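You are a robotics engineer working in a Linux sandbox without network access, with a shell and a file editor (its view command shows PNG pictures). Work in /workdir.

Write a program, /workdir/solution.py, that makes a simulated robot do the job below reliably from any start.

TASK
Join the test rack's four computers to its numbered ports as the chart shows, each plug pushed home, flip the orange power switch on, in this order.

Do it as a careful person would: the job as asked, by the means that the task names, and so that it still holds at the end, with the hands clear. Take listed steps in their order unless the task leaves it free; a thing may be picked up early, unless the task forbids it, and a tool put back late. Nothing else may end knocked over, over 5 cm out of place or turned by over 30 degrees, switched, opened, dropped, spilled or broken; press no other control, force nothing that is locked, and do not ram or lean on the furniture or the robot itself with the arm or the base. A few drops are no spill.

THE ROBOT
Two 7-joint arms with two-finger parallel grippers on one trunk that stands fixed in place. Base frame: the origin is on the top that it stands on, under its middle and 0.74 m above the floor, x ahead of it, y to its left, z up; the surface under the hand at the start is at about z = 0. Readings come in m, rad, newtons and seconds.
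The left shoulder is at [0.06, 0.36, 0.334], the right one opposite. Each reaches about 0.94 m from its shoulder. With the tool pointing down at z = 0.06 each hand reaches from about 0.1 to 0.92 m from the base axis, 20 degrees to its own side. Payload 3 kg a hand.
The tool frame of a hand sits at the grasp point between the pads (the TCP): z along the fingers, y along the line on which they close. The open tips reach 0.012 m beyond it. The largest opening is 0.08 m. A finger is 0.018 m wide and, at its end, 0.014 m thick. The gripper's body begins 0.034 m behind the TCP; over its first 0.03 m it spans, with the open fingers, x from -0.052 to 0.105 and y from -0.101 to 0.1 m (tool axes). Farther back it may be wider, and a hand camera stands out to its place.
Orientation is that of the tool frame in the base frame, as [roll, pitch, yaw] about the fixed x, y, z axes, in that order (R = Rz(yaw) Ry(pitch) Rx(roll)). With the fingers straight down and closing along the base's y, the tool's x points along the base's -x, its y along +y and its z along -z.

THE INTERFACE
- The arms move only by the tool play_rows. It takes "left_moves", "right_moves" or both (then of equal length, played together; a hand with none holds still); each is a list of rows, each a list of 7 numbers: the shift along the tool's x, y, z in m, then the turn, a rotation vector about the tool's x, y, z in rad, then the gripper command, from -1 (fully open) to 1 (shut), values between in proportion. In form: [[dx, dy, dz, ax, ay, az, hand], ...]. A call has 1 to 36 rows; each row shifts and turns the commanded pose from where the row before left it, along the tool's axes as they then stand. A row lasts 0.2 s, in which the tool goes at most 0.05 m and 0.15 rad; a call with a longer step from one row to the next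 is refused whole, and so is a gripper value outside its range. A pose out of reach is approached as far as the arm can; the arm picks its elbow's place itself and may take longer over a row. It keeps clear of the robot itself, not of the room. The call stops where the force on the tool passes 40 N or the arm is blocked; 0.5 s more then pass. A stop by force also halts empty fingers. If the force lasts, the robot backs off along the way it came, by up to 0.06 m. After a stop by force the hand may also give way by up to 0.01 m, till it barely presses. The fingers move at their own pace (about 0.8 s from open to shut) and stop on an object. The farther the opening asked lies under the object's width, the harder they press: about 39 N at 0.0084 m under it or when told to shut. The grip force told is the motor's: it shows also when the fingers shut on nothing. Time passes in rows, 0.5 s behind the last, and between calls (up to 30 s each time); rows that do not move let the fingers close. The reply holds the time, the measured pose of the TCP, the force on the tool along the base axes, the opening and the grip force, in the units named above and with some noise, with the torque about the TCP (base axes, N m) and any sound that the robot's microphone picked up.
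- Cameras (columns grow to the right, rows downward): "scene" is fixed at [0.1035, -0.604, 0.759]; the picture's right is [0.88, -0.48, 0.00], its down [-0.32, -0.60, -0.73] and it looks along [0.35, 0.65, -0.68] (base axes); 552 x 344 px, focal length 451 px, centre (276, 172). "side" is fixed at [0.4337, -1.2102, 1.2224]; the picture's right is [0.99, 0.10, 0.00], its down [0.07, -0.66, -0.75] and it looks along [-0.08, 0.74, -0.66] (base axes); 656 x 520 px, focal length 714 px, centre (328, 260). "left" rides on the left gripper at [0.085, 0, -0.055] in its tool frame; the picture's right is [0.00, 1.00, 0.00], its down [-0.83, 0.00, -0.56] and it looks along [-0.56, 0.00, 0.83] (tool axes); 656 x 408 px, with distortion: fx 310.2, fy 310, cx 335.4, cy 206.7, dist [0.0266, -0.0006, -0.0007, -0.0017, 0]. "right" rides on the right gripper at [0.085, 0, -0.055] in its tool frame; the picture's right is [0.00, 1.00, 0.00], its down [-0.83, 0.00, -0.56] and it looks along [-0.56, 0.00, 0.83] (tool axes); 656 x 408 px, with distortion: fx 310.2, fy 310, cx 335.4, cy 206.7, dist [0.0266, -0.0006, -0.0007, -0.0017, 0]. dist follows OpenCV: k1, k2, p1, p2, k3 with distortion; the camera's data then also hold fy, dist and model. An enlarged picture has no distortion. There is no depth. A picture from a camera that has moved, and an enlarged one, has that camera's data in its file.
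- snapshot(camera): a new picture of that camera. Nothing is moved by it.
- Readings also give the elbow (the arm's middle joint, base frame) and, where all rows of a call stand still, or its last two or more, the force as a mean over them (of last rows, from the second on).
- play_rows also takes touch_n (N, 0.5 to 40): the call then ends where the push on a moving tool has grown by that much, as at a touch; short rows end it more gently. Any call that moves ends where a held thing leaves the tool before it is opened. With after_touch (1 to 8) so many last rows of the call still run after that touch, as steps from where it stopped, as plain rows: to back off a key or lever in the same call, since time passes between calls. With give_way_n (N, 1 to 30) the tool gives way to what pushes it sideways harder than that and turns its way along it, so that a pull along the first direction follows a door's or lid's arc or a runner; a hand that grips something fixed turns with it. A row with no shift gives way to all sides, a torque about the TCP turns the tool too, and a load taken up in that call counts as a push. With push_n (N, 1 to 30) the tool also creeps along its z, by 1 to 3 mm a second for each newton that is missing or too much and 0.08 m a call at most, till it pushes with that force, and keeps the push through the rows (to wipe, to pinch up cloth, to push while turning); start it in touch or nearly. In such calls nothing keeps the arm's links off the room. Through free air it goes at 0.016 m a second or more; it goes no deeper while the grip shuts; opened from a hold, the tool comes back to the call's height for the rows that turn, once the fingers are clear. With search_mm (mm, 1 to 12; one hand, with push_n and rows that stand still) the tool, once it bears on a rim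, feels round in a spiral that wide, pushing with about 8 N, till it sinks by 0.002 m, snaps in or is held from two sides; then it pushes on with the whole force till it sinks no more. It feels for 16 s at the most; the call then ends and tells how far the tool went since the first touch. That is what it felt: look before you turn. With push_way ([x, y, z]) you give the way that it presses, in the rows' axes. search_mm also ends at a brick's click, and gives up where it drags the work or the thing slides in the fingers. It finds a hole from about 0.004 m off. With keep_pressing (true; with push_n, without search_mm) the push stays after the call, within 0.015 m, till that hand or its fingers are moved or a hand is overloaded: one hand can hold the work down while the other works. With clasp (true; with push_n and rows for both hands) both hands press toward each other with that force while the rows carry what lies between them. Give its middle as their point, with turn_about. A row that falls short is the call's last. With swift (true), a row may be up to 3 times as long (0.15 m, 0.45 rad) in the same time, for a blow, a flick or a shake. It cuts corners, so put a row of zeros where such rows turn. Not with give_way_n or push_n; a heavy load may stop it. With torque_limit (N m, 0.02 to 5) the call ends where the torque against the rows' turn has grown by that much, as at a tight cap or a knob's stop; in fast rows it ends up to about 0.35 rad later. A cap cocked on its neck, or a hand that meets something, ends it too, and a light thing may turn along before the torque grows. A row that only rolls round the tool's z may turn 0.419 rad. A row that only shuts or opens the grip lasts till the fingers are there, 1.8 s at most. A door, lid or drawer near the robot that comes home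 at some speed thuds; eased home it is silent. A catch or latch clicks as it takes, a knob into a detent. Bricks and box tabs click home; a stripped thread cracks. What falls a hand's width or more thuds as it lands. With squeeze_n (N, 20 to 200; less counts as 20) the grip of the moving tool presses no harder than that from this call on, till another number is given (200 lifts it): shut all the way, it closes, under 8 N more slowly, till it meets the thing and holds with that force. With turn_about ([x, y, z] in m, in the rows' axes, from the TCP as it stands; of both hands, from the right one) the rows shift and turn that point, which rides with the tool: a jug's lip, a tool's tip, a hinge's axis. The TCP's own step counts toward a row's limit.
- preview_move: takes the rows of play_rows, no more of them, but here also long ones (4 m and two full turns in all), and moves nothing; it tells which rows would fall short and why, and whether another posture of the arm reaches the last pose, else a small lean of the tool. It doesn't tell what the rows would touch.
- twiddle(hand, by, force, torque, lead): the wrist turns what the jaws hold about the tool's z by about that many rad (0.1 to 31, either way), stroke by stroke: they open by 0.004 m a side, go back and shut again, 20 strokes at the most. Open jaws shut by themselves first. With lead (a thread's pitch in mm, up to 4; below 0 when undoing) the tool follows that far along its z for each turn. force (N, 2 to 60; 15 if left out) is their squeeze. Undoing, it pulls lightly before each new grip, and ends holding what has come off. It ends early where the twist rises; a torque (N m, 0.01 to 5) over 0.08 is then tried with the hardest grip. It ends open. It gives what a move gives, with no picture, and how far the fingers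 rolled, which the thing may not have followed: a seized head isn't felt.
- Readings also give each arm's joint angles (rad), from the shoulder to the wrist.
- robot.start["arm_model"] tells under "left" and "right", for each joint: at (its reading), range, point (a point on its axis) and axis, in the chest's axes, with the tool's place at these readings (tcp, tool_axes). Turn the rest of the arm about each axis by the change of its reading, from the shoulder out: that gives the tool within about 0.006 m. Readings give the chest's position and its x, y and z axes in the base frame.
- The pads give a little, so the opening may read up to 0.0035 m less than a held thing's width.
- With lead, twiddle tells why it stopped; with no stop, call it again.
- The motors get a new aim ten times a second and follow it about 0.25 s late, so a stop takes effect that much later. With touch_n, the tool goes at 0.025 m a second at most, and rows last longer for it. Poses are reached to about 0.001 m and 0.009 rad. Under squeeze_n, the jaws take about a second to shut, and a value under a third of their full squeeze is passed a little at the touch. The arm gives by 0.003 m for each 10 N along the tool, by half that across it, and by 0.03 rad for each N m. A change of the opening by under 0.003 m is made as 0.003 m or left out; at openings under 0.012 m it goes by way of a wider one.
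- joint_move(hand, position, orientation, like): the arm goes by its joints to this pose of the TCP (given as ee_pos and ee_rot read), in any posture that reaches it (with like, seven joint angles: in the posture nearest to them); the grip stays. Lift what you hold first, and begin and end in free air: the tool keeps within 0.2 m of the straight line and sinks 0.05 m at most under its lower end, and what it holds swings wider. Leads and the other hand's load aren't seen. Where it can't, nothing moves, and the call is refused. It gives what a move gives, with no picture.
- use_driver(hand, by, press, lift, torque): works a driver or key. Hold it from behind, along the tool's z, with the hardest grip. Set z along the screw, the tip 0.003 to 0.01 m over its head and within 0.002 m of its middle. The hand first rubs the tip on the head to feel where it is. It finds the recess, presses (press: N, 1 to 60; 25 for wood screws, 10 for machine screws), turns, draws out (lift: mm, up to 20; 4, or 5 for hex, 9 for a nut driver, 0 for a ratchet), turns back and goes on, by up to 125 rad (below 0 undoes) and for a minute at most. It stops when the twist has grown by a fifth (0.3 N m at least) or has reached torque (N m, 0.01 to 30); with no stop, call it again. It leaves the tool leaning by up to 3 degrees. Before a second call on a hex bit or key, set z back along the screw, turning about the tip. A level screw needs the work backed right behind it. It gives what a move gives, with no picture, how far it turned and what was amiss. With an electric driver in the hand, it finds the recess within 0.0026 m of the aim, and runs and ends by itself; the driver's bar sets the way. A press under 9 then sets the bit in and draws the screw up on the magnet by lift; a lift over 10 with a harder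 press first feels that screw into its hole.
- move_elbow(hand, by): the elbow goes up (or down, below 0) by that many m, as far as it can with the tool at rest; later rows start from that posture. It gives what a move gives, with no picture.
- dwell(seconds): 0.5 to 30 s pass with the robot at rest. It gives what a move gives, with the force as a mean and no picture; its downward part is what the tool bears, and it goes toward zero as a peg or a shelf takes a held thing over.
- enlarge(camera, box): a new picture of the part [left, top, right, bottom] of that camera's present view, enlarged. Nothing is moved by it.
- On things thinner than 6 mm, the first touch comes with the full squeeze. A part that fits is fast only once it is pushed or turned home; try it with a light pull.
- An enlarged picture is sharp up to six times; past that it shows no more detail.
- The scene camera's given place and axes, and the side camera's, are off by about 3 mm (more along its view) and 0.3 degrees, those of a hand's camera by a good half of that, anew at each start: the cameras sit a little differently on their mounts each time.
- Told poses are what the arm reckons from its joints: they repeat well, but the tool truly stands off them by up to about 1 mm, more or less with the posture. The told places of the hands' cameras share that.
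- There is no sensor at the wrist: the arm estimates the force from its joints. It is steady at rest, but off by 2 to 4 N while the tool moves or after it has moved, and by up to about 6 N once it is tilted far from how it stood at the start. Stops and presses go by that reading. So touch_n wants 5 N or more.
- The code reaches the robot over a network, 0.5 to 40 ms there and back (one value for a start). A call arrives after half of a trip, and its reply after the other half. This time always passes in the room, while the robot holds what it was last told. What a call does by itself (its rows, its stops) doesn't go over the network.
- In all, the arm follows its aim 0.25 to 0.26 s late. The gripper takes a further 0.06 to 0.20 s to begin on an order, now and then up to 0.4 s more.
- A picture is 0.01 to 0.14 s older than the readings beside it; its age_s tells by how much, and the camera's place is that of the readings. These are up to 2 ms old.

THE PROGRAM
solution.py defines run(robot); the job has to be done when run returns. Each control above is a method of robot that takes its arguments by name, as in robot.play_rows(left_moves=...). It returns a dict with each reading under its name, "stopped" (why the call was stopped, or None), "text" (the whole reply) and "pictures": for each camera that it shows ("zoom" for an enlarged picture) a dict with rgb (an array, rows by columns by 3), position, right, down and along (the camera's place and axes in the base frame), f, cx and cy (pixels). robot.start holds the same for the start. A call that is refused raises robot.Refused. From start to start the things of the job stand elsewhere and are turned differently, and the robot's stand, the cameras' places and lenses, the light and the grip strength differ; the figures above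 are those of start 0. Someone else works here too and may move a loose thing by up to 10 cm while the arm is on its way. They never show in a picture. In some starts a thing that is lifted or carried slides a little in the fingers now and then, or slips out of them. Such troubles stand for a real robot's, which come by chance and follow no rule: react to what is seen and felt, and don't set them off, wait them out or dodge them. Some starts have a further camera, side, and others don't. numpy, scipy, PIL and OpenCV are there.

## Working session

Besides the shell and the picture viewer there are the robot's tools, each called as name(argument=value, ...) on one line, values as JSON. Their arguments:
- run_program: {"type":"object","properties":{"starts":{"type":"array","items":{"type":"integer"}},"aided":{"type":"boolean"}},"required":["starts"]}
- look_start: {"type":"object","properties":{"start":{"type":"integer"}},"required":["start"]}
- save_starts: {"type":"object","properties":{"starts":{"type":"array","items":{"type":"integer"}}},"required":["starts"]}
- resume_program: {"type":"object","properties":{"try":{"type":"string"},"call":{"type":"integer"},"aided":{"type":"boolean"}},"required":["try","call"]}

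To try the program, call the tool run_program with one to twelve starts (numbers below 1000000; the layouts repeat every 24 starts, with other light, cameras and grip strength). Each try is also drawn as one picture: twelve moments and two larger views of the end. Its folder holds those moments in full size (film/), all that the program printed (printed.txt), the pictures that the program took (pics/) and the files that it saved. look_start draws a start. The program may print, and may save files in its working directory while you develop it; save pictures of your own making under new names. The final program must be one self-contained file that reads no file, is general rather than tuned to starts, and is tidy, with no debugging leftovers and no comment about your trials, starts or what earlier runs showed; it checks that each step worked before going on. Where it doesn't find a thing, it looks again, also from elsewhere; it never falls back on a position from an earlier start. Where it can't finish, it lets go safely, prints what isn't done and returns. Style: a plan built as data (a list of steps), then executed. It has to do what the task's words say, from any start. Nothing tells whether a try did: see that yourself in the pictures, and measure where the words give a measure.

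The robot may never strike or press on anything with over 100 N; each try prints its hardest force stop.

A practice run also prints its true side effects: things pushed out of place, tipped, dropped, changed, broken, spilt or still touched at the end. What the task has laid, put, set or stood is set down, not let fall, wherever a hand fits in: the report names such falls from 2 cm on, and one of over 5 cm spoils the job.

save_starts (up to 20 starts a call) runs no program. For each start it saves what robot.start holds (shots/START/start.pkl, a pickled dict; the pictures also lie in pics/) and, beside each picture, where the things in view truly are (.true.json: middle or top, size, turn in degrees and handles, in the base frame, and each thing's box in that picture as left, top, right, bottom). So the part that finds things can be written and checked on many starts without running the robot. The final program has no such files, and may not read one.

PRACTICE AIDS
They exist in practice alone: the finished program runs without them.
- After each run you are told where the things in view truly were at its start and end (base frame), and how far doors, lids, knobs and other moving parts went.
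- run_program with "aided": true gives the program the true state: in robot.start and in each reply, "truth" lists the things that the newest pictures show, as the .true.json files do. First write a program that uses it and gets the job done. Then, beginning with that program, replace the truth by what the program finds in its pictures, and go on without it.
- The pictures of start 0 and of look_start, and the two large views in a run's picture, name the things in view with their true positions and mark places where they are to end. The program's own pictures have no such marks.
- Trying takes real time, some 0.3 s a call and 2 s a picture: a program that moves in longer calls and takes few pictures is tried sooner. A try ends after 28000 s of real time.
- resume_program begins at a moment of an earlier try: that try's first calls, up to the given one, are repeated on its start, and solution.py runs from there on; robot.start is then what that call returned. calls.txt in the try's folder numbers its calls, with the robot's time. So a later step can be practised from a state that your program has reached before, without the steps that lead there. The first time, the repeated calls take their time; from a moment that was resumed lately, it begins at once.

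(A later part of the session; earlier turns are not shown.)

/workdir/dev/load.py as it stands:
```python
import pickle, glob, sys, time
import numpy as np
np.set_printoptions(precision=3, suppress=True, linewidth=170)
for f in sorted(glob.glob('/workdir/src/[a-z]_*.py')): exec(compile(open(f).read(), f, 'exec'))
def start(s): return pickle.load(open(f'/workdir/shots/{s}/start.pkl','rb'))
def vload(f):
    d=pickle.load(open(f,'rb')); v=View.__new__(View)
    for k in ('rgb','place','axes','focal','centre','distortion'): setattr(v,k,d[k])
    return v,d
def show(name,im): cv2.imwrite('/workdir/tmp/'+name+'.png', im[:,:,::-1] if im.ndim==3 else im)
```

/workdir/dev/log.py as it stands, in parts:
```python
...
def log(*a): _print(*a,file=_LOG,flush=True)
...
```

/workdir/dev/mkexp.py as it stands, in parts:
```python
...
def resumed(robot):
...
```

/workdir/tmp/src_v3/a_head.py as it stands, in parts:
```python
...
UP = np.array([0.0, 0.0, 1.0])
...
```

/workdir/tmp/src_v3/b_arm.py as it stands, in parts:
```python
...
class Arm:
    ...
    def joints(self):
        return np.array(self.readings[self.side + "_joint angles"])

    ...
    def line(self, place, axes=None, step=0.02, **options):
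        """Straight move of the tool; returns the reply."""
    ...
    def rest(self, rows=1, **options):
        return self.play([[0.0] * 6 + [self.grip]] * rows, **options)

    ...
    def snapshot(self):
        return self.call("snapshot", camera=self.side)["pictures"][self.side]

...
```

```bash
cd /workdir; cat dev/log.py; cat dev/sum.py; ls runs | tail -15; cat runs/035_60/printed.txt
```

```text
# ---- development wrapper ----
import pickle, builtins, traceback
_LOG=open('log.txt','w'); _N=[0]; _print=builtins.print
def log(*a): _print(*a,file=_LOG,flush=True)
def print(*a): log('!!',*a); _print(*a)
def _truth(arm):
    T=arm.readings.get('truth') or []
    return ' '.join('%s(%.0f,%.0f,%.0f|%s,%s)'%(t['name'][0],*np.array(t['centre'])*1e3,'%.0f'%np.degrees(wrapped(np.radians((t['yaw'] or 0)+90))),t['tilt']) for t in sorted(T,key=lambda t:(t['name'],-t['centre'][0])) if 'plug' in t['name'])
_call=Arm.call
def call(self,control,**kw):
    try: r=_call(self,control,**kw)
    except Trouble as e: log('  REFUSED',self.side[0],e,np.round(kw.get('position',0),3),np.round(kw.get('like',0),2)); raise
    if control not in('snapshot','enlarge','preview_move'):
        ex=[l for l in r['text'].split('\n') if not l.startswith(('left_','right_','time','chest','left joints','right joints','stops so far','stopped'))]
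        st=r['stopped'] or ''
        st='TOUCH' if 'as much as was asked' in st else st[:110] and 'STOP '+st[:110]
        log(f"  {r['time']:.0f} {self.side[0]} {control[:5]}",' '.join('%.1f'%v for v in self.place*1e3),'F',' '.join('%.0f'%v for v in self.force),'w%.1f'%(self.opening*1e3),
              np.round(self.joints,1).tolist() if control=='joint_move' else '',st,*[e[:200] for e in ex])
    return r
Arm.call=call
def _keep(fn,tag):
    def f(self,*a,**k):
        view=fn(self,*a,**k); import sys; name=f'v{_N[0]:03d}_{sys._getframe(1).f_code.co_name}'; _N[0]+=1
        pickle.dump({'rgb':view.rgb,'place':view.place,'axes':view.axes,'focal':view.focal,'centre':view.centre,'distortion':view.distortion,
                 'side':self.side,'tcp':self.place,'tool':self.axes,'opening':self.opening,'truth':self.readings.get('truth'),'args':a,
                 'rack':_JOB and _JOB[0].rack and (_JOB[0].rack.origin,_JOB[0].rack.heading),'seated':_JOB and dict(_JOB[0].seated),'change':self.camera.change},open(name+'.pkl','wb'))
        log('  PIC',name,_truth(self)); return view
    return f
Arm.look=_keep(Arm.look,''); Arm.look_closer=_keep(Arm.look_closer,'')
_JOB=[]
def _fmt(x):
    if isinstance(x,Plug): return '%s(%.0f,%.0f|%.0f|%.2f)'%(x.colour[0],*x.place[:2]*1e3,np.degrees(x.heading),x.score)
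    if isinstance(x,Grasp): return 'G(sk%.1f t%.2f r%.2f a%.0f o%.0f%s)'%(x.skew,x.tilt,x.roll,x.ahead*1e3,x.opening*1e3,' REV'*x.camera_ahead)
    if isinstance(x,Arm): return x.side
    if isinstance(x,Stroke): return 'S(%s->%s top%d)'%((x.first[0]*1e3).round(),(x.last[0]*1e3).round(),x.on_top)
    if isinstance(x,Move): return 'M(%.2f %s -> %s %s)'%(x.cost,_fmt(x.plug),_fmt(x.result),'stroke' if x.stroke else 'carry')
    if isinstance(x,Rack): return 'Rack(%.1f,%.1f,%.4f)'%(*x.origin[:2]*1e3,x.heading)
    if isinstance(x,(list,tuple)): return '['+' '.join(map(_fmt,x))+']'
    if isinstance(x,np.ndarray): return ('rot'+str(Rotation.from_matrix(x).as_rotvec().round(3)) if x.shape==(3,3) else str(x.round(4)) if x.size<=3 else '.')
    if isinstance(x,float): return '%.4f'%x
    if isinstance(x,np.bool_): return str(x)
    return str(x)[:60] if isinstance(x,(str,int,dict,type(None))) else '.'
def _trace(owner,name,args=True,result=True):
    fn=getattr(owner,name) if owner else globals()[name]
    def f(*a,**k):
        if owner is Job and not _JOB: _JOB.append(a[0])
        if args: log('>',name,*[_fmt(x)[:90] for x in a[1:] if not (isinstance(x,list) and x and isinstance(x[0],Plug))])
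        r=fn(*a,**k)
        if result: log('<',name,_fmt(r))
        return r
    f.__name__=name
    setattr(owner,name,f) if owner else globals().__setitem__(name,f)
for _n in 'get_ready locate_rack read_wiring make_room draw_back plug_in take insert switch_on check_plugs push_again plug_in_early turn_over'.split():
    if hasattr(Job,_n): _trace(Job,_n,True,False)
for _n in 'loose_plugs spot_switch carry contacts_side'.split():
    if hasattr(Job,_n): _trace(Job,_n,False,True)
for _n in 'held_plug find_rack fit_rack read_chart shows_gold next_move'.split(): _trace(None,_n,False,True)
_trace(Sight,'standing_out',False,True); _trace(Sight,'lies_on_top',False,True)
_run=run
def run(robot):
    try: _run(robot)
    except Exception: print(traceback.format_exc())
    if _JOB: log('END',_JOB[0].seated); _print('END',len(_JOB[0].seated),'seated, t=%.0f'%_JOB[0].arm.readings['time'])
"""one-line-per-action summary of run logs"""
import sys,re
for f in sys.argv[1:]:
    out=[]; push=0
    for l in open(f+'/log.txt'):
        l=l.rstrip()
        if l.startswith('> draw_back'): out.append('[%s]'%('^' if 'top1' in l else 's'))
        elif l.startswith('> take'):
            m=re.search(r'take (\w)\S+ (\w+) .*G\(sk(\S+) t(\S+) r(\S+) a(\S+) o\d+( REV)?',l)
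            out.append(m[1]+'L'*(m[2]=='left')+'r'*bool(m[7])+(':sk'+m[3])*(float(m[3])!=0)+(':t'+m[4])*(float(m[4])>.1)+':roll'*(float(m[5])!=0)+(':a'+m[6])*(m[6]!='-3'))
        elif l.startswith('> turn_over'): out.append('TURN@'+pic)
        elif l.startswith('< contacts_side'): out.append('side'+l.split()[-1])
        elif l.startswith('> make_room'): out.append('|')
        elif l.startswith('< carry True'): out[-1]='('+out[-1]+')'
        elif l.startswith('PIC',2): pic=l.split()[1][:4]
        elif l.startswith('< held_plug'):
            m=re.search(r'rot\[\s*(\S+)\s+(\S+)',l); out[-1]+='@none' if not m else ('@%.2f'%-float(m[2]))*(abs(float(m[2]))>.035)
        elif l.startswith('> insert'): push=0
        elif l.startswith('!!'): out.append('\n   !!%s %s\n  '%(pic,l[3:100]))
        elif l.startswith('END'): out.append('END%d'%l.count(':'))
        elif 'REFUSED' in l: out.append('REFUSED')
        elif re.match(r'  \d+ [rl] ',l):
            if 'since the first touch' in l: push+=1
            if 'heard' in l: out.append('<%s%s>'%(l.split('heard:')[1].strip()[:20].replace('snap','ok'),push if push>1 else ''))
            if 'STOP' in l and 'first touch' not in l and 'sank' not in l: out.append('\n   STOP@%s %s\n  '%(pic,l[:150]))
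    print(f.split('/')[-1],' '.join(out))
033_start36
033_start37
033_start45
033_start46
033_start47
035_start161
035_start47
035_start48
035_start51
035_start52
035_start53
035_start56
035_start58
035_start60
035_start66cat: runs/035_60/printed.txt: No such file or directory
```

```bash
cd /workdir; grep -n -B12 -A3 "TROUBLE\|fingers' way" runs/035_60/log.txt | head -220
```

```text
grep: runs/035_60/log.txt: No such file or directory
```

```bash
cd /workdir; cat runs/035_start60/printed.txt; python dev/sum.py runs/035_*; grep -n -B9 -A1 "^!!" runs/035_start60/log.txt | cut -c1-200 | head -150
```

```text
plug the red lead into its computer: something is in the fingers' way at the red plug
plug the red lead into its computer: something is in the fingers' way at the red plug
plug the red lead into its computer: something is in the fingers' way at the red plug
plug the red lead into its computer: something is in the fingers' way at the red plug
END 8 seated, t=960
035_start161 rr <ok> | (gL:sk0.2:t0.25:a9) [s] (gL:t0.25) (b:sk-0.2:roll:a-7) [s] [s] yr <ok> b <ok> gLr <ok> yr <ok> (gL) b <ok> (r:t0.25) gLr <ok> rr@-0.05 <ok> <click> END8
035_start47 rr <ok> g <ok> | [s] [s] yr <ok> b <ok> yr <ok> b <ok> g <ok> rr:sk-0.2:a-7 <ok> <pop> 
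   !!v040 check the plugs: a yellow plug has come out
   yr:t0.25:a0@0.06 
   !!v043 check the plugs: the yellow plug sits badly in the fingers
   (y) y <ok> <click> END8
035_start48 g <ok> | (b) [s] (yr:sk0.2:t0.45) [s] (y:roll) yr <ok> b <ok> rr <ok> (r) (y:roll) (r) yr side1 TURN@v039 yL y@none TURN@v044 yL y <ok> (g) b <ok> g <ok> rr <ok> <click> END8
035_start51 rr:t0.25 <ok> | (g) (b) [s] [s] [s] yr <ok> b:roll <ok2> g <ok> yr <ok> b <ok> gLr <ok> rr <ok> <click> END8
035_start52 rr:t0.25 <ok> | (r:t0.25) (b) (b) [s] (b) [s] [s] [s] [^] yr <ok> (b:a9) b <ok> [s] g:roll 
   !!v036 plug the green lead into its computer: the green plug does not lie as it was seen
   gr:roll <ok> (r) yr <ok> (g) b <ok> g <ok> rr <ok> <click> END8
035_start53 rr:t0.25 <ok> g <ok> | [s] [s] [s] [s] yr <ok> b <ok> (r:t0.25) yr <ok> b <ok> g <ok> rr <ok> <click> END8
035_start56 rr:t0.25 <ok> g <ok> | (r:t0.25) [s] [s] (b) [s] [s] [s] yr <ok> b@0.09 <ok> [s] (r) yr <ok> b <ok> g@0.09 <ok2> rr <ok> <click> END8
035_start58 g <ok> | (r:roll) (b) (r) [s] (y) [s] [s] yr:t0.25 <ok> b <ok> rr:t0.25 <ok> (y:roll) yr <ok> (g) (g) b <ok> g <ok> rr@0.04 <ok> <click> END8
035_start60 g <ok2> | (b:sk0.2:roll) (b) (y:sk-0.4:roll:a0) [s] yr:t0.25 <ok> b <ok> (r:roll) (r:a9) (r:roll) rL:roll:a-7 
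   !!v033 plug the red lead into its computer: something is in the fingers' way at the red plug
   rL:roll 
   !!v035 plug the red lead into its computer: something is in the fingers' way at the red plug
   (r) rL:roll:a0 
   !!v039 plug the red lead into its computer: something is in the fingers' way at the red plug
   (r:roll) rL:roll 
   !!v043 plug the red lead into its computer: something is in the fingers' way at the red plug
   (r) (r:roll) (r:roll) (r) rL:roll:a-7 <ok2> yr <ok> b <ok2> g <ok2> rr:sk0.4@0.11 <ok> <click> END8
035_start66 g@0.42 
   !!v011 plug the green lead into its computer: the green plug did not go home
   | (b:sk0.2:roll:a9) yr <ok> b@0.05 <ok> g@0.08 <ok> (rr:sk0.2) rL:sk-0.4:roll 
   !!v028 plug the red lead into its computer: something is in the fingers' way at the red plug
   (rr) (r:sk-0.2) (r:roll) rr:sk0.2:t0.45:a0 <ok> yr <ok> (g) [s] b <ok> (r:t0.25) g <ok> rr <ok> <click> END8
260-  362 l play_ 450.0 360.2 499.7 F -1 2 -3 w24.8  
261-  364 l joint 374.5 331.4 316.5 F -0 4 2 w24.8 [0.7, -0.6, -1.1, 2.6, 0.4, 1.4, -1.1] 
262-  366 l joint 337.0 317.8 225.0 F 0 -0 3 w24.8 [0.7, -0.6, -0.9, 2.8, 0.1, 1.1, -1.2] 
263-  367 l joint 318.7 311.2 180.0 F 0 4 2 w24.8 [1.1, -0.4, -1.5, 2.8, 0.5, 1.2, -1.6] 
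264-  369 l joint 309.3 307.5 156.8 F 0 4 3 w24.8 [1.4, -0.1, -1.7, 2.8, 0.7, 1.3, -1.9] 
265-  371 l joint 300.1 304.1 74.1 F -1 -0 -2 w24.8 [2.2, 0.4, -1.6, 3.0, 1.2, 0.6, -2.1] 
266-  PIC v033_take b(404,19,48|0,89) b(205,-20,6|136,90) g(404,-51,47|0,92) g(230,177,6|82,90) r(298,297,6|-86,90) r(241,305,6|-89,90) y(404,312,47|-1,92) y(289,238,6|-78,90)
267-  373 l play_ 299.1 303.6 47.3 F -2 -1 1 w24.8  
268-  375 l play_ 299.4 304.3 28.4 F -3 -0 1 w24.8  TOUCH
269:!! plug the red lead into its computer: something is in the fingers' way at the red plug
270-  376 l play_ 298.8 303.9 74.0 F -0 -1 -2 w24.8  
--
281-  391 l play_ 285.3 65.1 270.0 F 0 0 0 w20.5  
282-  394 l joint 291.8 182.4 202.1 F 1 1 3 w20.5 [1.2, -0.4, -1.1, 2.8, 0.6, 1.2, -0.8] 
283-  396 l joint 295.1 241.2 168.3 F 0 0 2 w20.5 [1.4, -0.3, -1.7, 2.8, 0.7, 1.2, -1.4] 
284-  398 l joint 296.7 270.0 151.5 F 0 -0 -1 w20.5 [2.0, 0.6, -1.9, 2.8, 1.0, 1.5, -1.9] 
285-  399 l joint 297.6 285.6 142.9 F 0 -1 0 w20.5 [2.2, 0.6, -2.0, 2.9, 1.0, 1.3, -2.0] 
286-  400 l joint 298.3 299.3 74.2 F 0 -1 2 w20.5 [2.2, 0.4, -1.6, 3.0, 1.2, 0.6, -2.1] 
287-  PIC v035_take b(404,19,48|0,89) b(205,-20,6|136,90) g(404,-51,47|0,92) g(230,177,6|82,90) r(298,297,6|-86,90) r(241,305,6|-88,90) y(404,312,47|-2,93) y(289,238,6|-78,90)
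288-  403 l play_ 298.9 299.3 47.0 F -1 -1 2 w20.5  
289-  405 l play_ 299.1 299.7 27.4 F 0 -1 1 w20.5  TOUCH
290:!! plug the red lead into its computer: something is in the fingers' way at the red plug
291-  406 l play_ 299.9 300.1 73.4 F 0 -2 -1 w20.5  
--
326-  462 l play_ 450.3 359.8 500.1 F -2 -2 -1 w25.6  
327-  465 l joint 375.0 334.5 317.2 F 2 4 2 w25.6 [0.7, -0.6, -1.1, 2.6, 0.4, 1.5, -1.1] 
328-  466 l joint 336.4 322.3 225.4 F 3 -1 4 w25.6 [0.7, -0.6, -0.9, 2.8, 0.1, 1.1, -1.2] 
329-  468 l joint 317.8 315.3 180.2 F -2 -1 2 w25.6 [1.1, -0.4, -1.5, 2.8, 0.5, 1.2, -1.7] 
330-  470 l joint 308.2 312.2 156.8 F -1 3 1 w25.6 [1.4, -0.1, -1.8, 2.8, 0.7, 1.4, -1.9] 
331-  471 l joint 299.1 309.7 74.3 F -2 -2 -1 w25.6 [2.2, 0.4, -1.6, 3.0, 1.2, 0.6, -2.1] 
332-  PIC v039_take b(404,19,48|0,89) b(205,-20,6|136,90) g(404,-51,47|0,92) g(230,177,6|82,90) r(297,309,6|-87,90) r(241,305,6|-88,90) y(404,312,47|-2,92) y(289,238,6|-78,90)
333-  474 l play_ 298.2 308.6 47.5 F 1 -2 2 w25.6  
334-  476 l play_ 297.9 309.2 27.9 F -1 0 4 w25.6  TOUCH
335:!! plug the red lead into its computer: something is in the fingers' way at the red plug
336-  477 l play_ 297.9 309.1 73.2 F 0 1 -3 w25.6  
--
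370-  532 l play_ 449.7 359.5 499.5 F -0 -2 0 w24.8  
371-  535 l joint 375.3 330.7 317.2 F 2 4 3 w24.8 [0.7, -0.6, -1.1, 2.6, 0.4, 1.4, -1.1] 
372-  536 l joint 338.0 316.4 225.3 F 0 2 1 w24.8 [0.7, -0.6, -0.9, 2.8, 0.1, 1.1, -1.2] 
373-  538 l joint 319.0 308.6 180.0 F -1 2 4 w24.8 [1.1, -0.4, -1.5, 2.8, 0.5, 1.2, -1.7] 
374-  539 l joint 309.7 305.9 157.1 F 0 2 3 w24.8 [1.4, -0.2, -1.7, 2.8, 0.7, 1.3, -1.9] 
375-  541 l joint 300.3 302.0 74.0 F 0 -2 -1 w24.8 [2.2, 0.4, -1.6, 3.0, 1.2, 0.6, -2.1] 
376-  PIC v043_take b(404,19,48|0,89) b(205,-20,6|136,90) g(404,-51,47|0,92) g(230,177,6|82,90) r(299,299,6|-86,90) r(241,305,6|-88,90) y(404,312,47|-3,92) y(290,238,6|-77,90)
377-  544 l play_ 299.3 300.7 47.3 F -2 0 3 w24.8  
378-  546 l play_ 299.5 301.0 26.8 F -2 -1 5 w24.8  TOUCH
379:!! plug the red lead into its computer: something is in the fingers' way at the red plug
380-  547 l play_ 300.7 301.9 73.6 F 0 -2 -1 w24.8  
```

```bash
cd /workdir; cat dev/mkexp.py; cat dev/vm.py; grep -n "37[0-9]\.\| 37[0-9] " runs/035_start60/calls.txt | head; head -3 runs/035_start60/calls.txt; python dev/vm.py m 2 runs/035_start60/v032*.pkl runs/035_start60/v033_take.pkl runs/035_start60/v039_take.pkl runs/035_start66/v028_take.pkl; ls shots
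```

```text
"""mkexp.py exp.py start : solution.py = src + log + embedded start + experiment (for resume_program)"""
import sys,pickle,base64,glob,zlib,numpy as np
st=pickle.load(open(f'/workdir/shots/{sys.argv[2]}/start.pkl','rb'))
st={k:v for k,v in st.items() if k!='truth'}
st['pictures']={k:{kk:(vv.tolist() if isinstance(vv,np.ndarray) and kk!='rgb' else vv) for kk,vv in v.items()} for k,v in st['pictures'].items() if k in('left','right')}
for v in st['pictures'].values(): v['rgb']=(v['rgb'].shape,v['rgb'].tobytes())
blob=base64.b64encode(zlib.compress(pickle.dumps(st))).decode()
s=''.join(open(f).read() for f in sorted(glob.glob('/workdir/src/[a-z]_*.py')))+open('/workdir/dev/log.py').read()
s+=f'''
import base64,zlib
def resumed(robot):
    st=pickle.loads(zlib.decompress(base64.b64decode("{blob}")))
    for v in st['pictures'].values():
        v['rgb']=np.frombuffer(v['rgb'][1],np.uint8).reshape(v['rgb'][0])
        for k in ('position','right','down','along'): v[k]=np.array(v[k])
    class R:
        start=st; Refused=robot.Refused
        def __getattr__(self,n): return getattr(robot,n)
    job=Job(R()); _JOB.append(job)
    job.arm.readings.update(robot.start)
    job.arm.call('dwell',seconds=0.5)
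    for arm in job.arms: arm.aim_at_present_pose(); arm.grip=1.0 if arm.opening<0.016 else float(1-arm.opening/0.04)
    return job
def true_plugs(arm,colour=''):
    return [t for t in arm.readings['truth'] if 'plug' in t['name'] and colour in t['name']]
'''+open(sys.argv[1]).read()
open('/workdir/solution.py','w').write(s)
import sys
exec(open('/workdir/dev/load.py').read())
import os
if os.path.exists("/workdir/tmp/"+sys.argv[1]+".png"): os.remove("/workdir/tmp/"+sys.argv[1]+".png")
out=sys.argv[1]; cols=int(sys.argv[2]); ims=[]
for f in sys.argv[3:]:
    v,d=vload(f); im=cv2.resize(v.rgb,(656,408)).copy(); cv2.putText(im,f.split('/')[-2][3:]+' '+f.split('/')[-1][:-4],(5,18),0,0.55,(255,255,255),1); ims.append(im)
while len(ims)%cols: ims.append(ims[0]*0)
show(out,np.vstack([np.hstack(ims[i:i+cols]) for i in range(0,len(ims),cols)]))
209:209 370.7 s joint_move
210:210 370.8 s snapshot
211:211 372.8 s play_rows
212:212 374.8 s play_rows
213:213 376.3 s play_rows
214:214 378.1 s joint_move
215:215 379.1 s joint_move
1 1.2 s play_rows
2 2.2 s play_rows
3 2.2 s snapshot
0
1
10
102
11
113
119
12
126
13
137
14
143
15
150
16
161
167
17
18
19
191
2
20
21
215
22
23
29
3
30
32
34
4
41
47
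5
54
6
65
7
71
78
8
89
9
95
```

View /workdir/tmp/m.png

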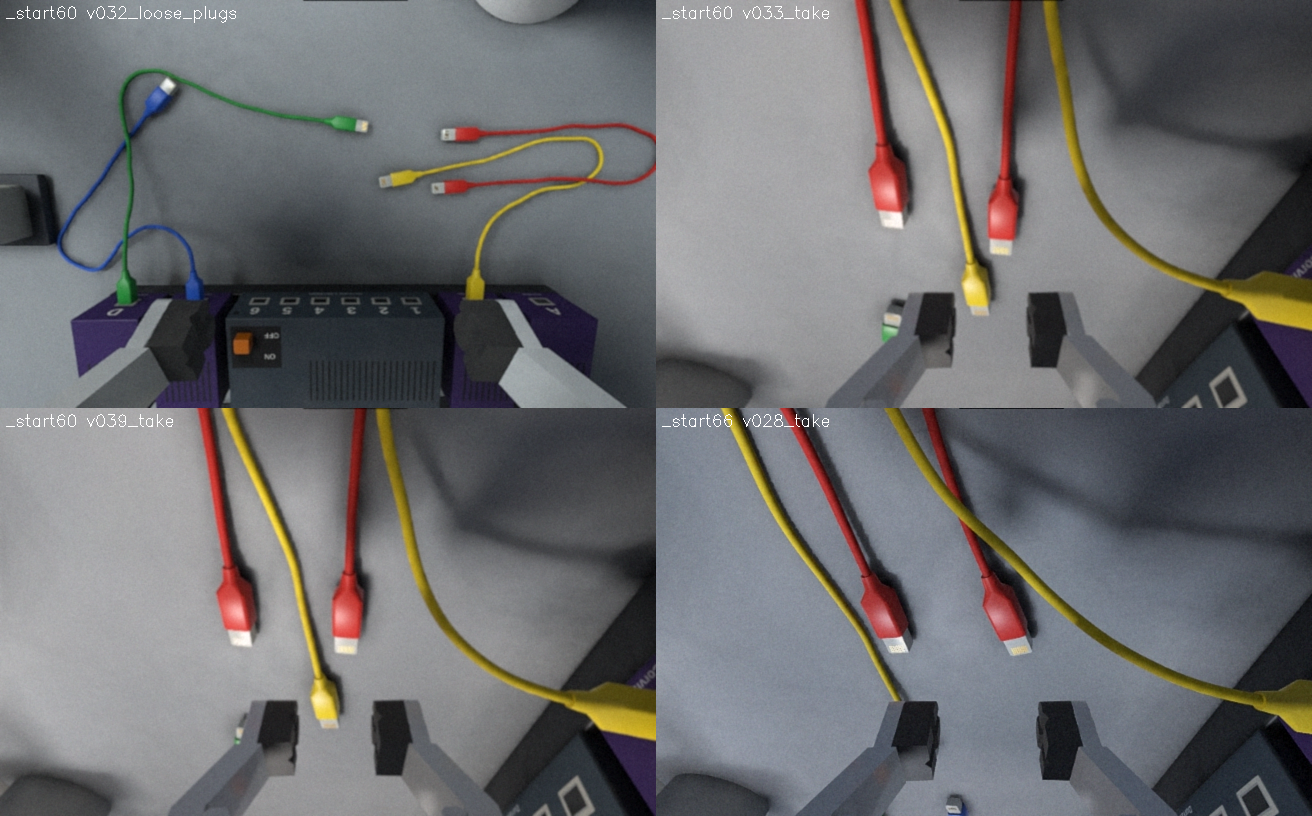

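save_starts(starts=[60,66])

```text
shots/60: start.pkl, pics/000_scene.true.json, pics/000_right.true.json, pics/000_left.true.json, pics/000_side.true.json
shots/66: start.pkl, pics/000_scene.true.json, pics/000_right.true.json, pics/000_left.true.json, pics/000_side.true.json
```

```bash
cd /workdir; sed -n 252,259p runs/035_start60/log.txt | cut -c1-200; grep -n "> take" runs/035_start60/log.txt | cut -c1-200; cat > tmp/e_low.py <<'E'
def run(robot):
    job=resumed(robot); arm=job.arms[1]; job.arm=arm
    log('range',arm.linkage.low.round(2),arm.linkage.high.round(2))
    for i in range(12):
        r=arm.line(arm.aim-0.0025*UP,step=0.003,touch_n=20)
        r=arm.rest(3)
        log('   joints',arm.joints.round(3),'elbow',arm.readings['left_elbow'],'torque',arm.readings['left_torque'], 'rot',arm.readings['left_ee_rot'])
    robot.snapshot(camera='scene'); robot.snapshot(camera='left')
    try: robot.snapshot(camera='side')
    except robot.Refused: pass
E
python dev/mkexp.py tmp/e_low.py 60 || true
```

```text
< carry True
  347 r play_ 296.6 299.4 74.1 F 1 0 0 w36.0  
  354 r joint 315.3 165.5 270.5 F 1 -1 -2 w36.0 [0.8, 0.3, 0.3, 1.8, 0.3, 1.3, 0.9] 
  355 r play_ 314.9 165.0 270.2 F 1 -1 -2 w79.9  
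  PIC v032_loose_plugs b(404,19,48|0,89) b(205,-20,6|136,90) g(404,-51,47|0,92) g(230,177,6|82,90) r(298,297,6|-86,90) r(241,305,6|-89,90) y(404,312,47|-1,92) y(289,238,6|-78,90)
< loose_plugs [r(300,296|-85|0.94) y(290,238|-78|0.92) r(243,304|-88|0.95) g(231,176|82|0.92) b(207,-20|136|0.95)]
> take r(300,296|-85|0.94) left [. .] G(sk0.0 t0.05 r-0.12 a-7 o25)
  360 r joint 450.8 -359.5 500.2 F -1 1 -1 w79.9 [-0.0, -0.5, 0.0, 2.2, -0.0, 1.5, 0.0] 
36:> take g(266,154|57|0.91) right [. .] G(sk0.0 t0.05 r0.00 a-3 o25)
67:> take b(321,-9|114|0.94) right [. .] G(sk0.2 t0.05 r-0.12 a-3 o29)
87:> take b(252,-23|144|0.96) right [. .] G(sk0.0 t0.05 r0.00 a-3 o25)
107:> take y(328,209|-109|0.93) right [. .] G(sk-0.4 t0.05 r0.12 a0 o33)
143:> take y(296,173|-128|0.88) right [. .] G(sk0.0 t0.25 r0.00 a-3 o21 REV)
171:> take b(280,-13|143|0.96) right [. .] G(sk0.0 t0.05 r0.00 a-3 o25)
199:> take r(286,307|-88|0.96) right [. .] G(sk0.0 t0.05 r-0.12 a-3 o25)
219:> take r(287,319|-89|0.95) right [. .] G(sk0.0 t0.05 r0.00 a9 o25)
239:> take r(297,308|-86|0.94) right [. .] G(sk0.0 t0.05 r0.12 a-3 o21)
258:> take r(300,296|-85|0.94) left [. .] G(sk0.0 t0.05 r-0.12 a-7 o25)
280:> take r(298,296|-86|0.90) left [. .] G(sk0.0 t0.05 r-0.12 a-3 o21)
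302:> take r(298,296|-86|0.93) right [. .] G(sk0.0 t0.05 r0.00 a-3 o21)
323:> take r(298,309|-87|0.95) left [. .] G(sk0.0 t0.05 r-0.12 a0 o25)
347:> take r(297,309|-86|0.94) right [. .] G(sk0.0 t0.05 r0.12 a-3 o25)
368:> take r(300,298|-86|0.94) left [. .] G(sk0.0 t0.05 r-0.12 a-3 o25)
391:> take r(299,298|-86|0.93) right [. .] G(sk0.0 t0.05 r0.00 a-3 o25)
413:> take r(299,311|-86|0.94) right [. .] G(sk0.0 t0.05 r0.12 a-3 o25)
433:> take r(300,321|-85|0.94) right [. .] G(sk0.0 t0.05 r0.12 a-3 o25)
453:> take r(303,328|-83|0.93) right [. .] G(sk0.0 t0.05 r0.00 a-3 o25)
472:> take r(300,333|-84|0.94) left [. .] G(sk0.0 t0.05 r-0.12 a-7 o25)
510:> take y(291,235|-79|0.95) right [. .] G(sk0.0 t0.05 r0.00 a-3 o25 REV)
538:> take b(207,-21|137|0.96) right [. .] G(sk0.0 t0.05 r0.00 a-3 o25)
567:> take g(232,176|84|0.93) right [. .] G(sk0.0 t0.05 r0.00 a-3 o25)
596:> take r(244,304|-75|0.92) right [. .] G(sk0.4 t0.05 r0.00 a-3 o33 REV)
```

resume_program(try="035_start60", call=211, aided=true)

```text
start 60: the program ran to its end; ended at 396 s after 28 calls; force stops 0; side effects: pb yellow lead b is still touched; picture: runs/037_start60/film.png
truly, at the start (base frame, m): red patch lead middle [0.261, 0.431, 0.003]; red plug middle [0.241, 0.305, 0.006], turned -179.0 degrees; red plug middle [0.285, 0.306, 0.006], turned -179.0 degrees; yellow patch lead middle [0.35, 0.335, 0.003]; yellow plug middle [0.285, 0.224, 0.006], turned 160.0 degrees; yellow plug middle [0.327, 0.209, 0.006], turned 160.0 degrees; green patch lead middle [0.178, 0.061, 0.003]; green plug middle [0.228, 0.179, 0.006], turned -33.0 degrees; green plug middle [0.265, 0.155, 0.006], turned -33.0 degrees; blue patch lead middle [0.392, -0.116, 0.003]; blue plug middle [0.32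, -0.01, 0.006], turned 24.0 degrees; blue plug middle [0.36, 0.008, 0.006], turned 24.0 degrees; orange power switch middle [0.436, 0.079, 0.089], slid to 0.0 (shut 0.0, open 0.016); patch chart middle [0.636, 0.205, 0.187], turned -88.0 degrees
truly, at the end (base frame, m): red patch lead middle [0.266, 0.427, 0.004]; red plug middle [0.241, 0.305, 0.006], turned -178.0 degrees; red plug middle [0.298, 0.297, 0.006], turned -175.0 degrees; yellow patch lead middle [0.29, 0.369, 0.009]; yellow plug middle [0.289, 0.238, 0.006], turned -168.0 degrees; green patch lead middle [0.242, 0.0, 0.013]; green plug middle [0.23, 0.177, 0.006], turned -8.0 degrees; green plug middle [0.404, -0.051, 0.047], turned -90.0 degrees; blue patch lead middle [0.333, -0.077, 0.012]; blue plug middle [0.205, -0.02, 0.006], turned 46.0 degrees; blue plug middle [0.404, 0.019, 0.048], turned -90.0 degrees; orange power switch middle [0.436, 0.079, 0.089], slid to 0.0 (shut 0.0, open 0.016); patch chart middle [0.636, 0.205, 0.187], turned -88.0 degrees
truly, parts that move: orange power switch slides from 0 (shut) to 16 (open) mm: 0 at the start, 0 to 0 on the way, 0 at the end
```

```bash
cd /workdir; cut -c1-250 runs/037_start60/log.txt; ls runs/037_start60/pics | tail -8
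```

```text
  374 r dwell 450.8 -359.5 499.9 F -1 1 -0 w79.9  
range [-2.86 -1.73 -2.86  0.1  -2.86 -0.58 -3.65] [2.86 1.73 2.86 3.04 2.86 3.12 2.08]
  375 l play_ 299.2 303.9 44.6 F -1 -0 1 w24.8  
  376 l play_ 299.0 303.8 44.6 F -1 -0 2 w24.8  
   joints [ 1.787  0.365 -1.215  2.965  1.33   0.468 -2.241] elbow [0.1051, 0.2069, 0.6189] torque [0.13, 0.02, 0.25] rot [-3.019, 0.047, 1.639]
  376 l play_ 299.0 303.9 42.5 F -1 -2 1 w24.8  
  378 l play_ 299.0 303.8 42.6 F -1 -2 1 w24.8  
   joints [ 1.766  0.375 -1.189  2.96   1.349  0.471 -2.255] elbow [0.1072, 0.2041, 0.6171] torque [0.12, 0.0, 0.22] rot [-3.019, 0.047, 1.639]
  378 l play_ 298.9 303.9 39.8 F -2 -2 2 w24.8  
  379 l play_ 298.9 303.8 39.8 F -2 -2 2 w24.8  
   joints [ 1.74   0.389 -1.157  2.953  1.375  0.476 -2.274] elbow [0.1091, 0.1989, 0.6142] torque [0.34, -0.12, 0.23] rot [-3.019, 0.047, 1.639]
  380 l play_ 298.8 303.8 37.0 F -2 -1 2 w24.8  
  381 l play_ 298.8 303.7 37.1 F -2 -1 2 w24.8  
   joints [ 1.717  0.403 -1.129  2.946  1.4    0.483 -2.292] elbow [0.1109, 0.1939, 0.6112] torque [0.15, -0.23, 0.26] rot [-3.017, 0.047, 1.639]
  382 l play_ 299.1 303.6 34.8 F -1 -2 2 w24.8  
  383 l play_ 299.0 303.6 34.9 F -1 -2 2 w24.8  
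   joints [ 1.698  0.415 -1.107  2.939  1.421  0.489 -2.307] elbow [0.113, 0.1911, 0.6079] torque [0.31, -0.13, 0.38] rot [-3.017, 0.047, 1.639]
  384 l play_ 299.2 303.4 31.9 F 0 -1 1 w24.8  
  385 l play_ 299.1 303.5 31.9 F 0 -1 1 w24.8  
   joints [ 1.679  0.431 -1.082  2.932  1.443  0.497 -2.323] elbow [0.1138, 0.186, 0.605] torque [0.32, -0.01, 0.32] rot [-3.019, 0.047, 1.639]
  386 l play_ 299.0 303.6 29.9 F 0 0 2 w24.8  
  387 l play_ 299.0 303.6 29.9 F 0 1 2 w24.8  
   joints [ 1.667  0.442 -1.065  2.927  1.461  0.499 -2.335] elbow [0.1152, 0.1832, 0.603] torque [0.2, 0.04, 0.34] rot [-3.019, 0.047, 1.639]
  388 l play_ 299.3 303.9 28.3 F -1 1 6 w24.8  
  389 l play_ 299.4 303.9 28.3 F -2 1 6 w24.8  
   joints [ 1.656  0.45  -1.045  2.923  1.496  0.496 -2.358] elbow [0.1158, 0.1801, 0.6009] torque [0.08, -0.41, 0.34] rot [-3.03, 0.045, 1.639]
  390 l play_ 299.5 304.1 26.6 F -2 1 8 w24.8  
  391 l play_ 299.5 304.1 26.5 F -2 1 8 w24.8  
   joints [ 1.649  0.457 -1.033  2.92   1.517  0.494 -2.372] elbow [0.1169, 0.178, 0.5988] torque [0.13, -0.75, 0.13] rot [-3.035, 0.046, 1.639]
  391 l play_ 299.2 303.9 25.0 F -3 -1 11 w24.8  
  393 l play_ 299.3 304.0 24.8 F -4 -1 12 w24.8  
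   joints [ 1.641  0.468 -1.014  2.916  1.55   0.49  -2.395] elbow [0.117, 0.1739, 0.597] torque [0.28, -0.87, 0.1] rot [-3.044, 0.044, 1.637]
  393 l play_ 299.4 303.8 23.7 F -3 -0 15 w24.8  
  394 l play_ 299.4 303.8 23.7 F -3 -0 15 w24.8  
   joints [ 1.635  0.475 -1.     2.915  1.578  0.485 -2.409] elbow [0.1168, 0.1718, 0.5949] torque [0.39, -1.31, 0.27] rot [-3.055, 0.042, 1.639]
  395 l play_ 299.8 304.0 22.2 F -2 -4 17 w24.8  
  396 l play_ 299.8 304.4 22.1 F -2 -4 16 w24.8  
   joints [ 1.628  0.482 -0.988  2.911  1.609  0.482 -2.438] elbow [0.1179, 0.17, 0.5932] torque [0.62, -1.37, 0.23] rot [-3.065, 0.044, 1.634]
274_scene.json
274_scene.png
275_left.json
275_left.png
276_side.json
276_side.png
```

```bash
cd /workdir; grep -n "v03[0-9]" runs/035_start47/log.txt | cut -c1-220; n=$(grep -n "v032" runs/035_start47/log.txt | head -1 | cut -d: -f1); sed -n "$n,+42p" runs/035_start47/log.txt | cut -c1-200; python dev/vm.py m 2 runs/035_start47/v02[0369]*.pkl runs/035_start47/v03[2345]*.pkl
```

```text
224:  PIC v030_take b(404,-15,49|0,88) b(404,-81,48|0,89) g(404,-151,48|0,89) g(232,24,6|73,90) r(404,281,48|0,89) r(247,179,6|-70,90) y(405,211,48|0,90) y(404,145,48|0,89)
232:  PIC v031_present b(404,-15,49|0,88) b(404,-81,48|0,89) g(404,-151,48|0,89) g(355,81,48|1,90) r(404,281,48|0,89) r(247,179,6|-70,90) y(405,211,48|0,90) y(404,145,48|0,89)
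245:  PIC v032_loose_plugs b(404,-15,49|0,88) b(404,-81,48|0,89) g(404,81,49|0,88) g(404,-151,48|0,89) r(404,281,48|0,89) r(247,179,6|-70,90) y(405,211,48|0,90) y(404,145,48|0,89)
250:  PIC v033_take b(404,-15,49|0,88) b(404,-81,48|0,89) g(404,81,49|0,88) g(404,-151,48|0,89) r(404,281,48|0,89) r(247,179,6|-70,90) y(405,211,48|0,90) y(404,145,48|0,89)
259:  PIC v034_present b(404,-15,49|0,88) b(404,-81,48|0,89) g(404,81,49|0,88) g(404,-151,48|0,89) r(404,281,48|0,89) r(359,17,48|-1,90) y(405,211,48|0,90) y(404,142,48|8,90)
288:  PIC v035_gaps b(404,-16,48|2,89) b(404,-81,48|0,89) g(404,81,48|1,89) g(404,-151,48|0,89) r(404,18,48|-1,89) r(404,281,48|0,89) y(404,210,48|2,90) y(329,196,7|7,95)
291:  PIC v036_gaps b(404,-16,48|2,89) b(404,-81,48|0,89) g(404,81,48|1,89) g(404,-151,48|0,89) r(404,18,48|-1,89) r(404,281,48|0,89) y(404,210,48|2,90) y(329,196,7|7,95)
296:  PIC v037_gaps b(404,-16,48|2,89) b(404,-81,48|0,89) g(404,81,48|1,89) g(404,-151,48|0,89) r(404,18,48|-1,89) r(404,281,48|0,89) y(404,210,48|2,90) y(329,196,7|7,95)
300:  PIC v038_gaps b(404,-16,48|2,89) b(404,-81,48|0,89) g(404,81,48|1,89) g(404,-151,48|0,89) r(404,18,48|-1,89) r(404,281,48|0,89) y(404,210,48|2,90) y(329,196,7|7,95)
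303:  PIC v039_gaps b(404,-16,48|2,89) b(404,-81,48|0,89) g(404,81,48|1,89) g(404,-151,48|0,89) r(404,18,48|-1,89) r(404,281,48|0,89) y(404,210,48|2,90) y(329,196,7|7,95)
  PIC v032_loose_plugs b(404,-15,49|0,88) b(404,-81,48|0,89) g(404,81,49|0,88) g(404,-151,48|0,89) r(404,281,48|0,89) r(247,179,6|-70,90) y(405,211,48|0,90) y(404,145,48|0,89)
< loose_plugs [r(248,179|-69|0.94)]
> take r(248,179|-69|0.94) right [. .] G(sk-0.2 t0.05 r0.00 a-7 o25 REV)
  283 r play_ 314.4 65.7 270.4 F 1 0 -1 w25.0  
  285 r joint 245.5 186.4 73.5 F 0 -1 0 w25.0 [1.3, 0.5, -0.0, 2.1, -0.0, 0.6, -0.5] 
  PIC v033_take b(404,-15,49|0,88) b(404,-81,48|0,89) g(404,81,49|0,88) g(404,-151,48|0,89) r(404,281,48|0,89) r(247,179,6|-70,90) y(405,211,48|0,90) y(404,145,48|0,89)
  287 r play_ 244.6 185.4 47.0 F 0 -0 -0 w25.0  
  289 r play_ 245.1 185.6 17.4 F 0 1 4 w25.0  
  290 r play_ 245.0 185.6 17.3 F -0 1 3 w13.3  
  292 r play_ 245.1 184.6 75.3 F 2 -1 1 w13.3  
  294 r joint 298.8 100.9 78.4 F 0 -2 2 w13.3 [1.0, 0.4, 0.1, 2.3, -0.2, 0.5, -1.2] 
  295 r joint 352.0 17.7 73.9 F 1 2 -3 w13.3 [0.7, 0.3, 0.2, 2.5, -0.3, 0.3, -2.0] 
  296 r play_ 352.8 17.3 59.4 F 1 1 2 w13.3  
  297 r play_ 352.5 17.5 59.4 F 2 0 1 w13.3  
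  PIC v034_present b(404,-15,49|0,88) b(404,-81,48|0,89) g(404,81,49|0,88) g(404,-151,48|0,89) r(404,281,48|0,89) r(359,17,48|-1,90) y(405,211,48|0,90) y(404,142,48|8,90)
< held_plug [[0.3595 0.017  0.0484] rot[ 0.    -0.01   0.001]]
> insert red 6 [0.3595 0.017  0.0484] rot[ 0.    -0.01   0.001]
  298 r play_ 364.3 17.7 59.3 F 0 1 -2 w13.3  
  298 r play_ 378.9 18.1 58.9 F 0 0 -1 w13.3  
  300 r play_ 386.0 18.7 58.8 F -0 1 -1 w13.3  TOUCH
  304 r play_ 397.9 18.4 60.0 F -2 0 -0 w13.3  STOP stopped in row 3 (right hand): it sank and bears again, or is held from two sides; the commanded pose is now t the right tool went since the first t
  305 r play_ 397.4 19.7 60.5 F -3 4 -0 w17.9  
  306 r play_ 396.7 20.1 82.0 F -0 5 -2 w17.9  
  307 r play_ 373.6 18.7 86.6 F -0 2 -0 w17.9  
> plug_in yellow 1
> plug_in blue 8
> plug_in green 9
> plug_in red 0
> plug_in yellow 2
> plug_in blue 7
> plug_in green 4
> plug_in red 6
> check_plugs
> plug_in yellow 1
> plug_in yellow 2
> plug_in blue 8
> plug_in blue 7
> plug_in green 9
> plug_in green 4
> plug_in red 0
> plug_in red 6
  309 r play_ 373.2 18.3 86.5 F -0 0 -1 w80.0   heard: pop
  314 r joint 304.7 65.3 189.7 F 1 -0 -1 w80.0 [-0.2, 0.1, 1.3, 2.5, -0.6, 0.6, 1.5] 
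```

View /workdir/tmp/m.png

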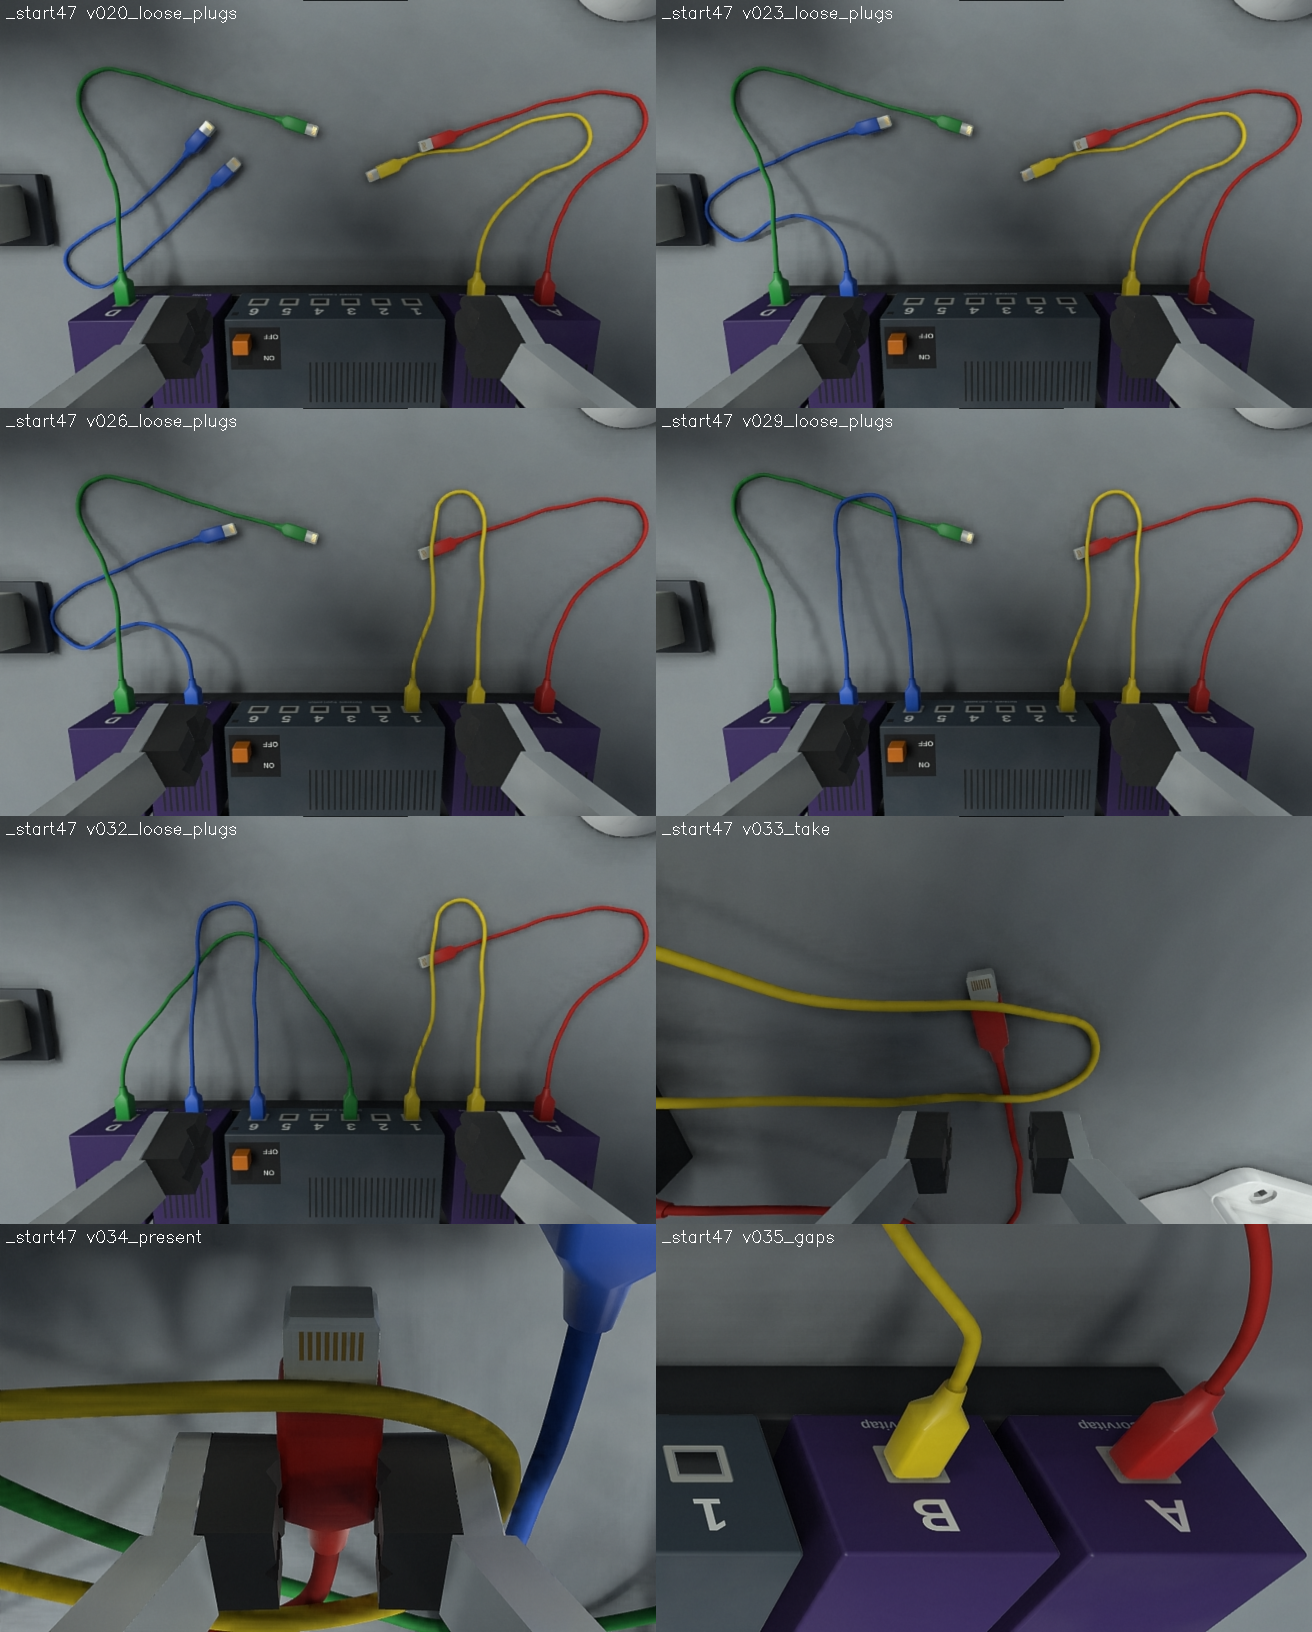

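```bash
cd /workdir; for d in runs/03[0-5]_*; do [ -f $d/log.txt ] && echo $d $(grep "< standing_out" $d/log.txt | awk '{printf "%s ", ($3=="None"?"N":sprintf("%.1f",$3*1000))}'); done; grep -n " 28[0-9]\.\| 29[0-3]\." runs/035_start47/calls.txt
```

```text
runs/030_start0
runs/031_start0
runs/032_start35
runs/032_start36
runs/032_start37
runs/032_start39 -1.0 -0.5 -2.0 -1.0 -1.5 -0.5 N -0.5 N N -0.5 -0.5 -1.5 -0.5 -1.0 -0.5 -1.5 -0.5
runs/032_start40 -1.0 -1.0 -2.0 -2.0 -2.0 -1.5 -1.5 -0.5
runs/032_start42 0.0 -0.5 -1.5 -1.5 -1.5 -1.0 -0.5 -0.5
runs/032_start43 -1.0 -1.0 -2.0 -1.5 -1.5 -0.5 -1.0 -1.5
runs/032_start44 -0.5 -1.0 -2.0 -2.0 -2.0 -1.5 -1.5 -1.0
runs/033_start35 -0.5 -1.0 -2.5 -1.5 -2.0 -0.5 -0.5 -0.5
runs/033_start36 -0.5 -1.0 -2.0 -2.0 -1.5 -1.0 -1.0 -0.5
runs/033_start37 -1.0 -1.5 -2.0 -2.0 -2.0 -1.5 -1.0 -0.5
runs/033_start45 -0.5 -0.5 -2.0 -1.5 -1.5 0.0 -1.0 -1.0
runs/033_start46 -1.0 -1.5 -1.5 -2.0 -1.5 -0.5 -1.0 -0.5
runs/033_start47
runs/035_start161 -1.0 -1.5 -2.0 -2.0 -2.0 -1.5 -1.5 -1.0
runs/035_start47 -1.0 -1.5 N -1.5 -1.5 -1.0 -1.0 -0.5 N N 1.0 -2.0 -2.5 -2.0 -1.0 -1.0 -1.0 -0.5
runs/035_start48 -0.5 -1.0 -2.0 -2.0 -1.5 -1.0 -1.5 -1.0
runs/035_start51 -1.0 -1.0 -2.0 -2.0 -2.0 -1.5 -1.0 -1.0
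runs/035_start52 -0.5 -1.0 -1.5 -2.0 -2.0 -1.0 -0.5 -0.5
runs/035_start53 -1.0 -1.5 -2.5 -2.0 -2.0 -1.0 -1.0 -0.5
runs/035_start56 0.0 -1.0 -2.0 -2.0 -2.0 -1.0 -1.5 -0.5
runs/035_start58 -0.5 -1.0 -1.5 -1.5 -1.5 -1.5 -1.0 -1.0
runs/035_start60 -0.5 -0.5 -2.0 -2.5 -2.5 -1.5 -2.0 -1.0
runs/035_start66 -1.0 -0.5 -1.5 -2.5 -2.0 -1.5 -1.5 -0.5
191:191 280.6 s play_rows
192:192 280.6 s snapshot
193:193 282.8 s play_rows
194:194 285.2 s joint_move
195:195 285.2 s snapshot
196:196 287.2 s play_rows
197:197 289.3 s play_rows
198:198 290.2 s play_rows
199:199 291.8 s play_rows
200:200 293.5 s joint_move
```

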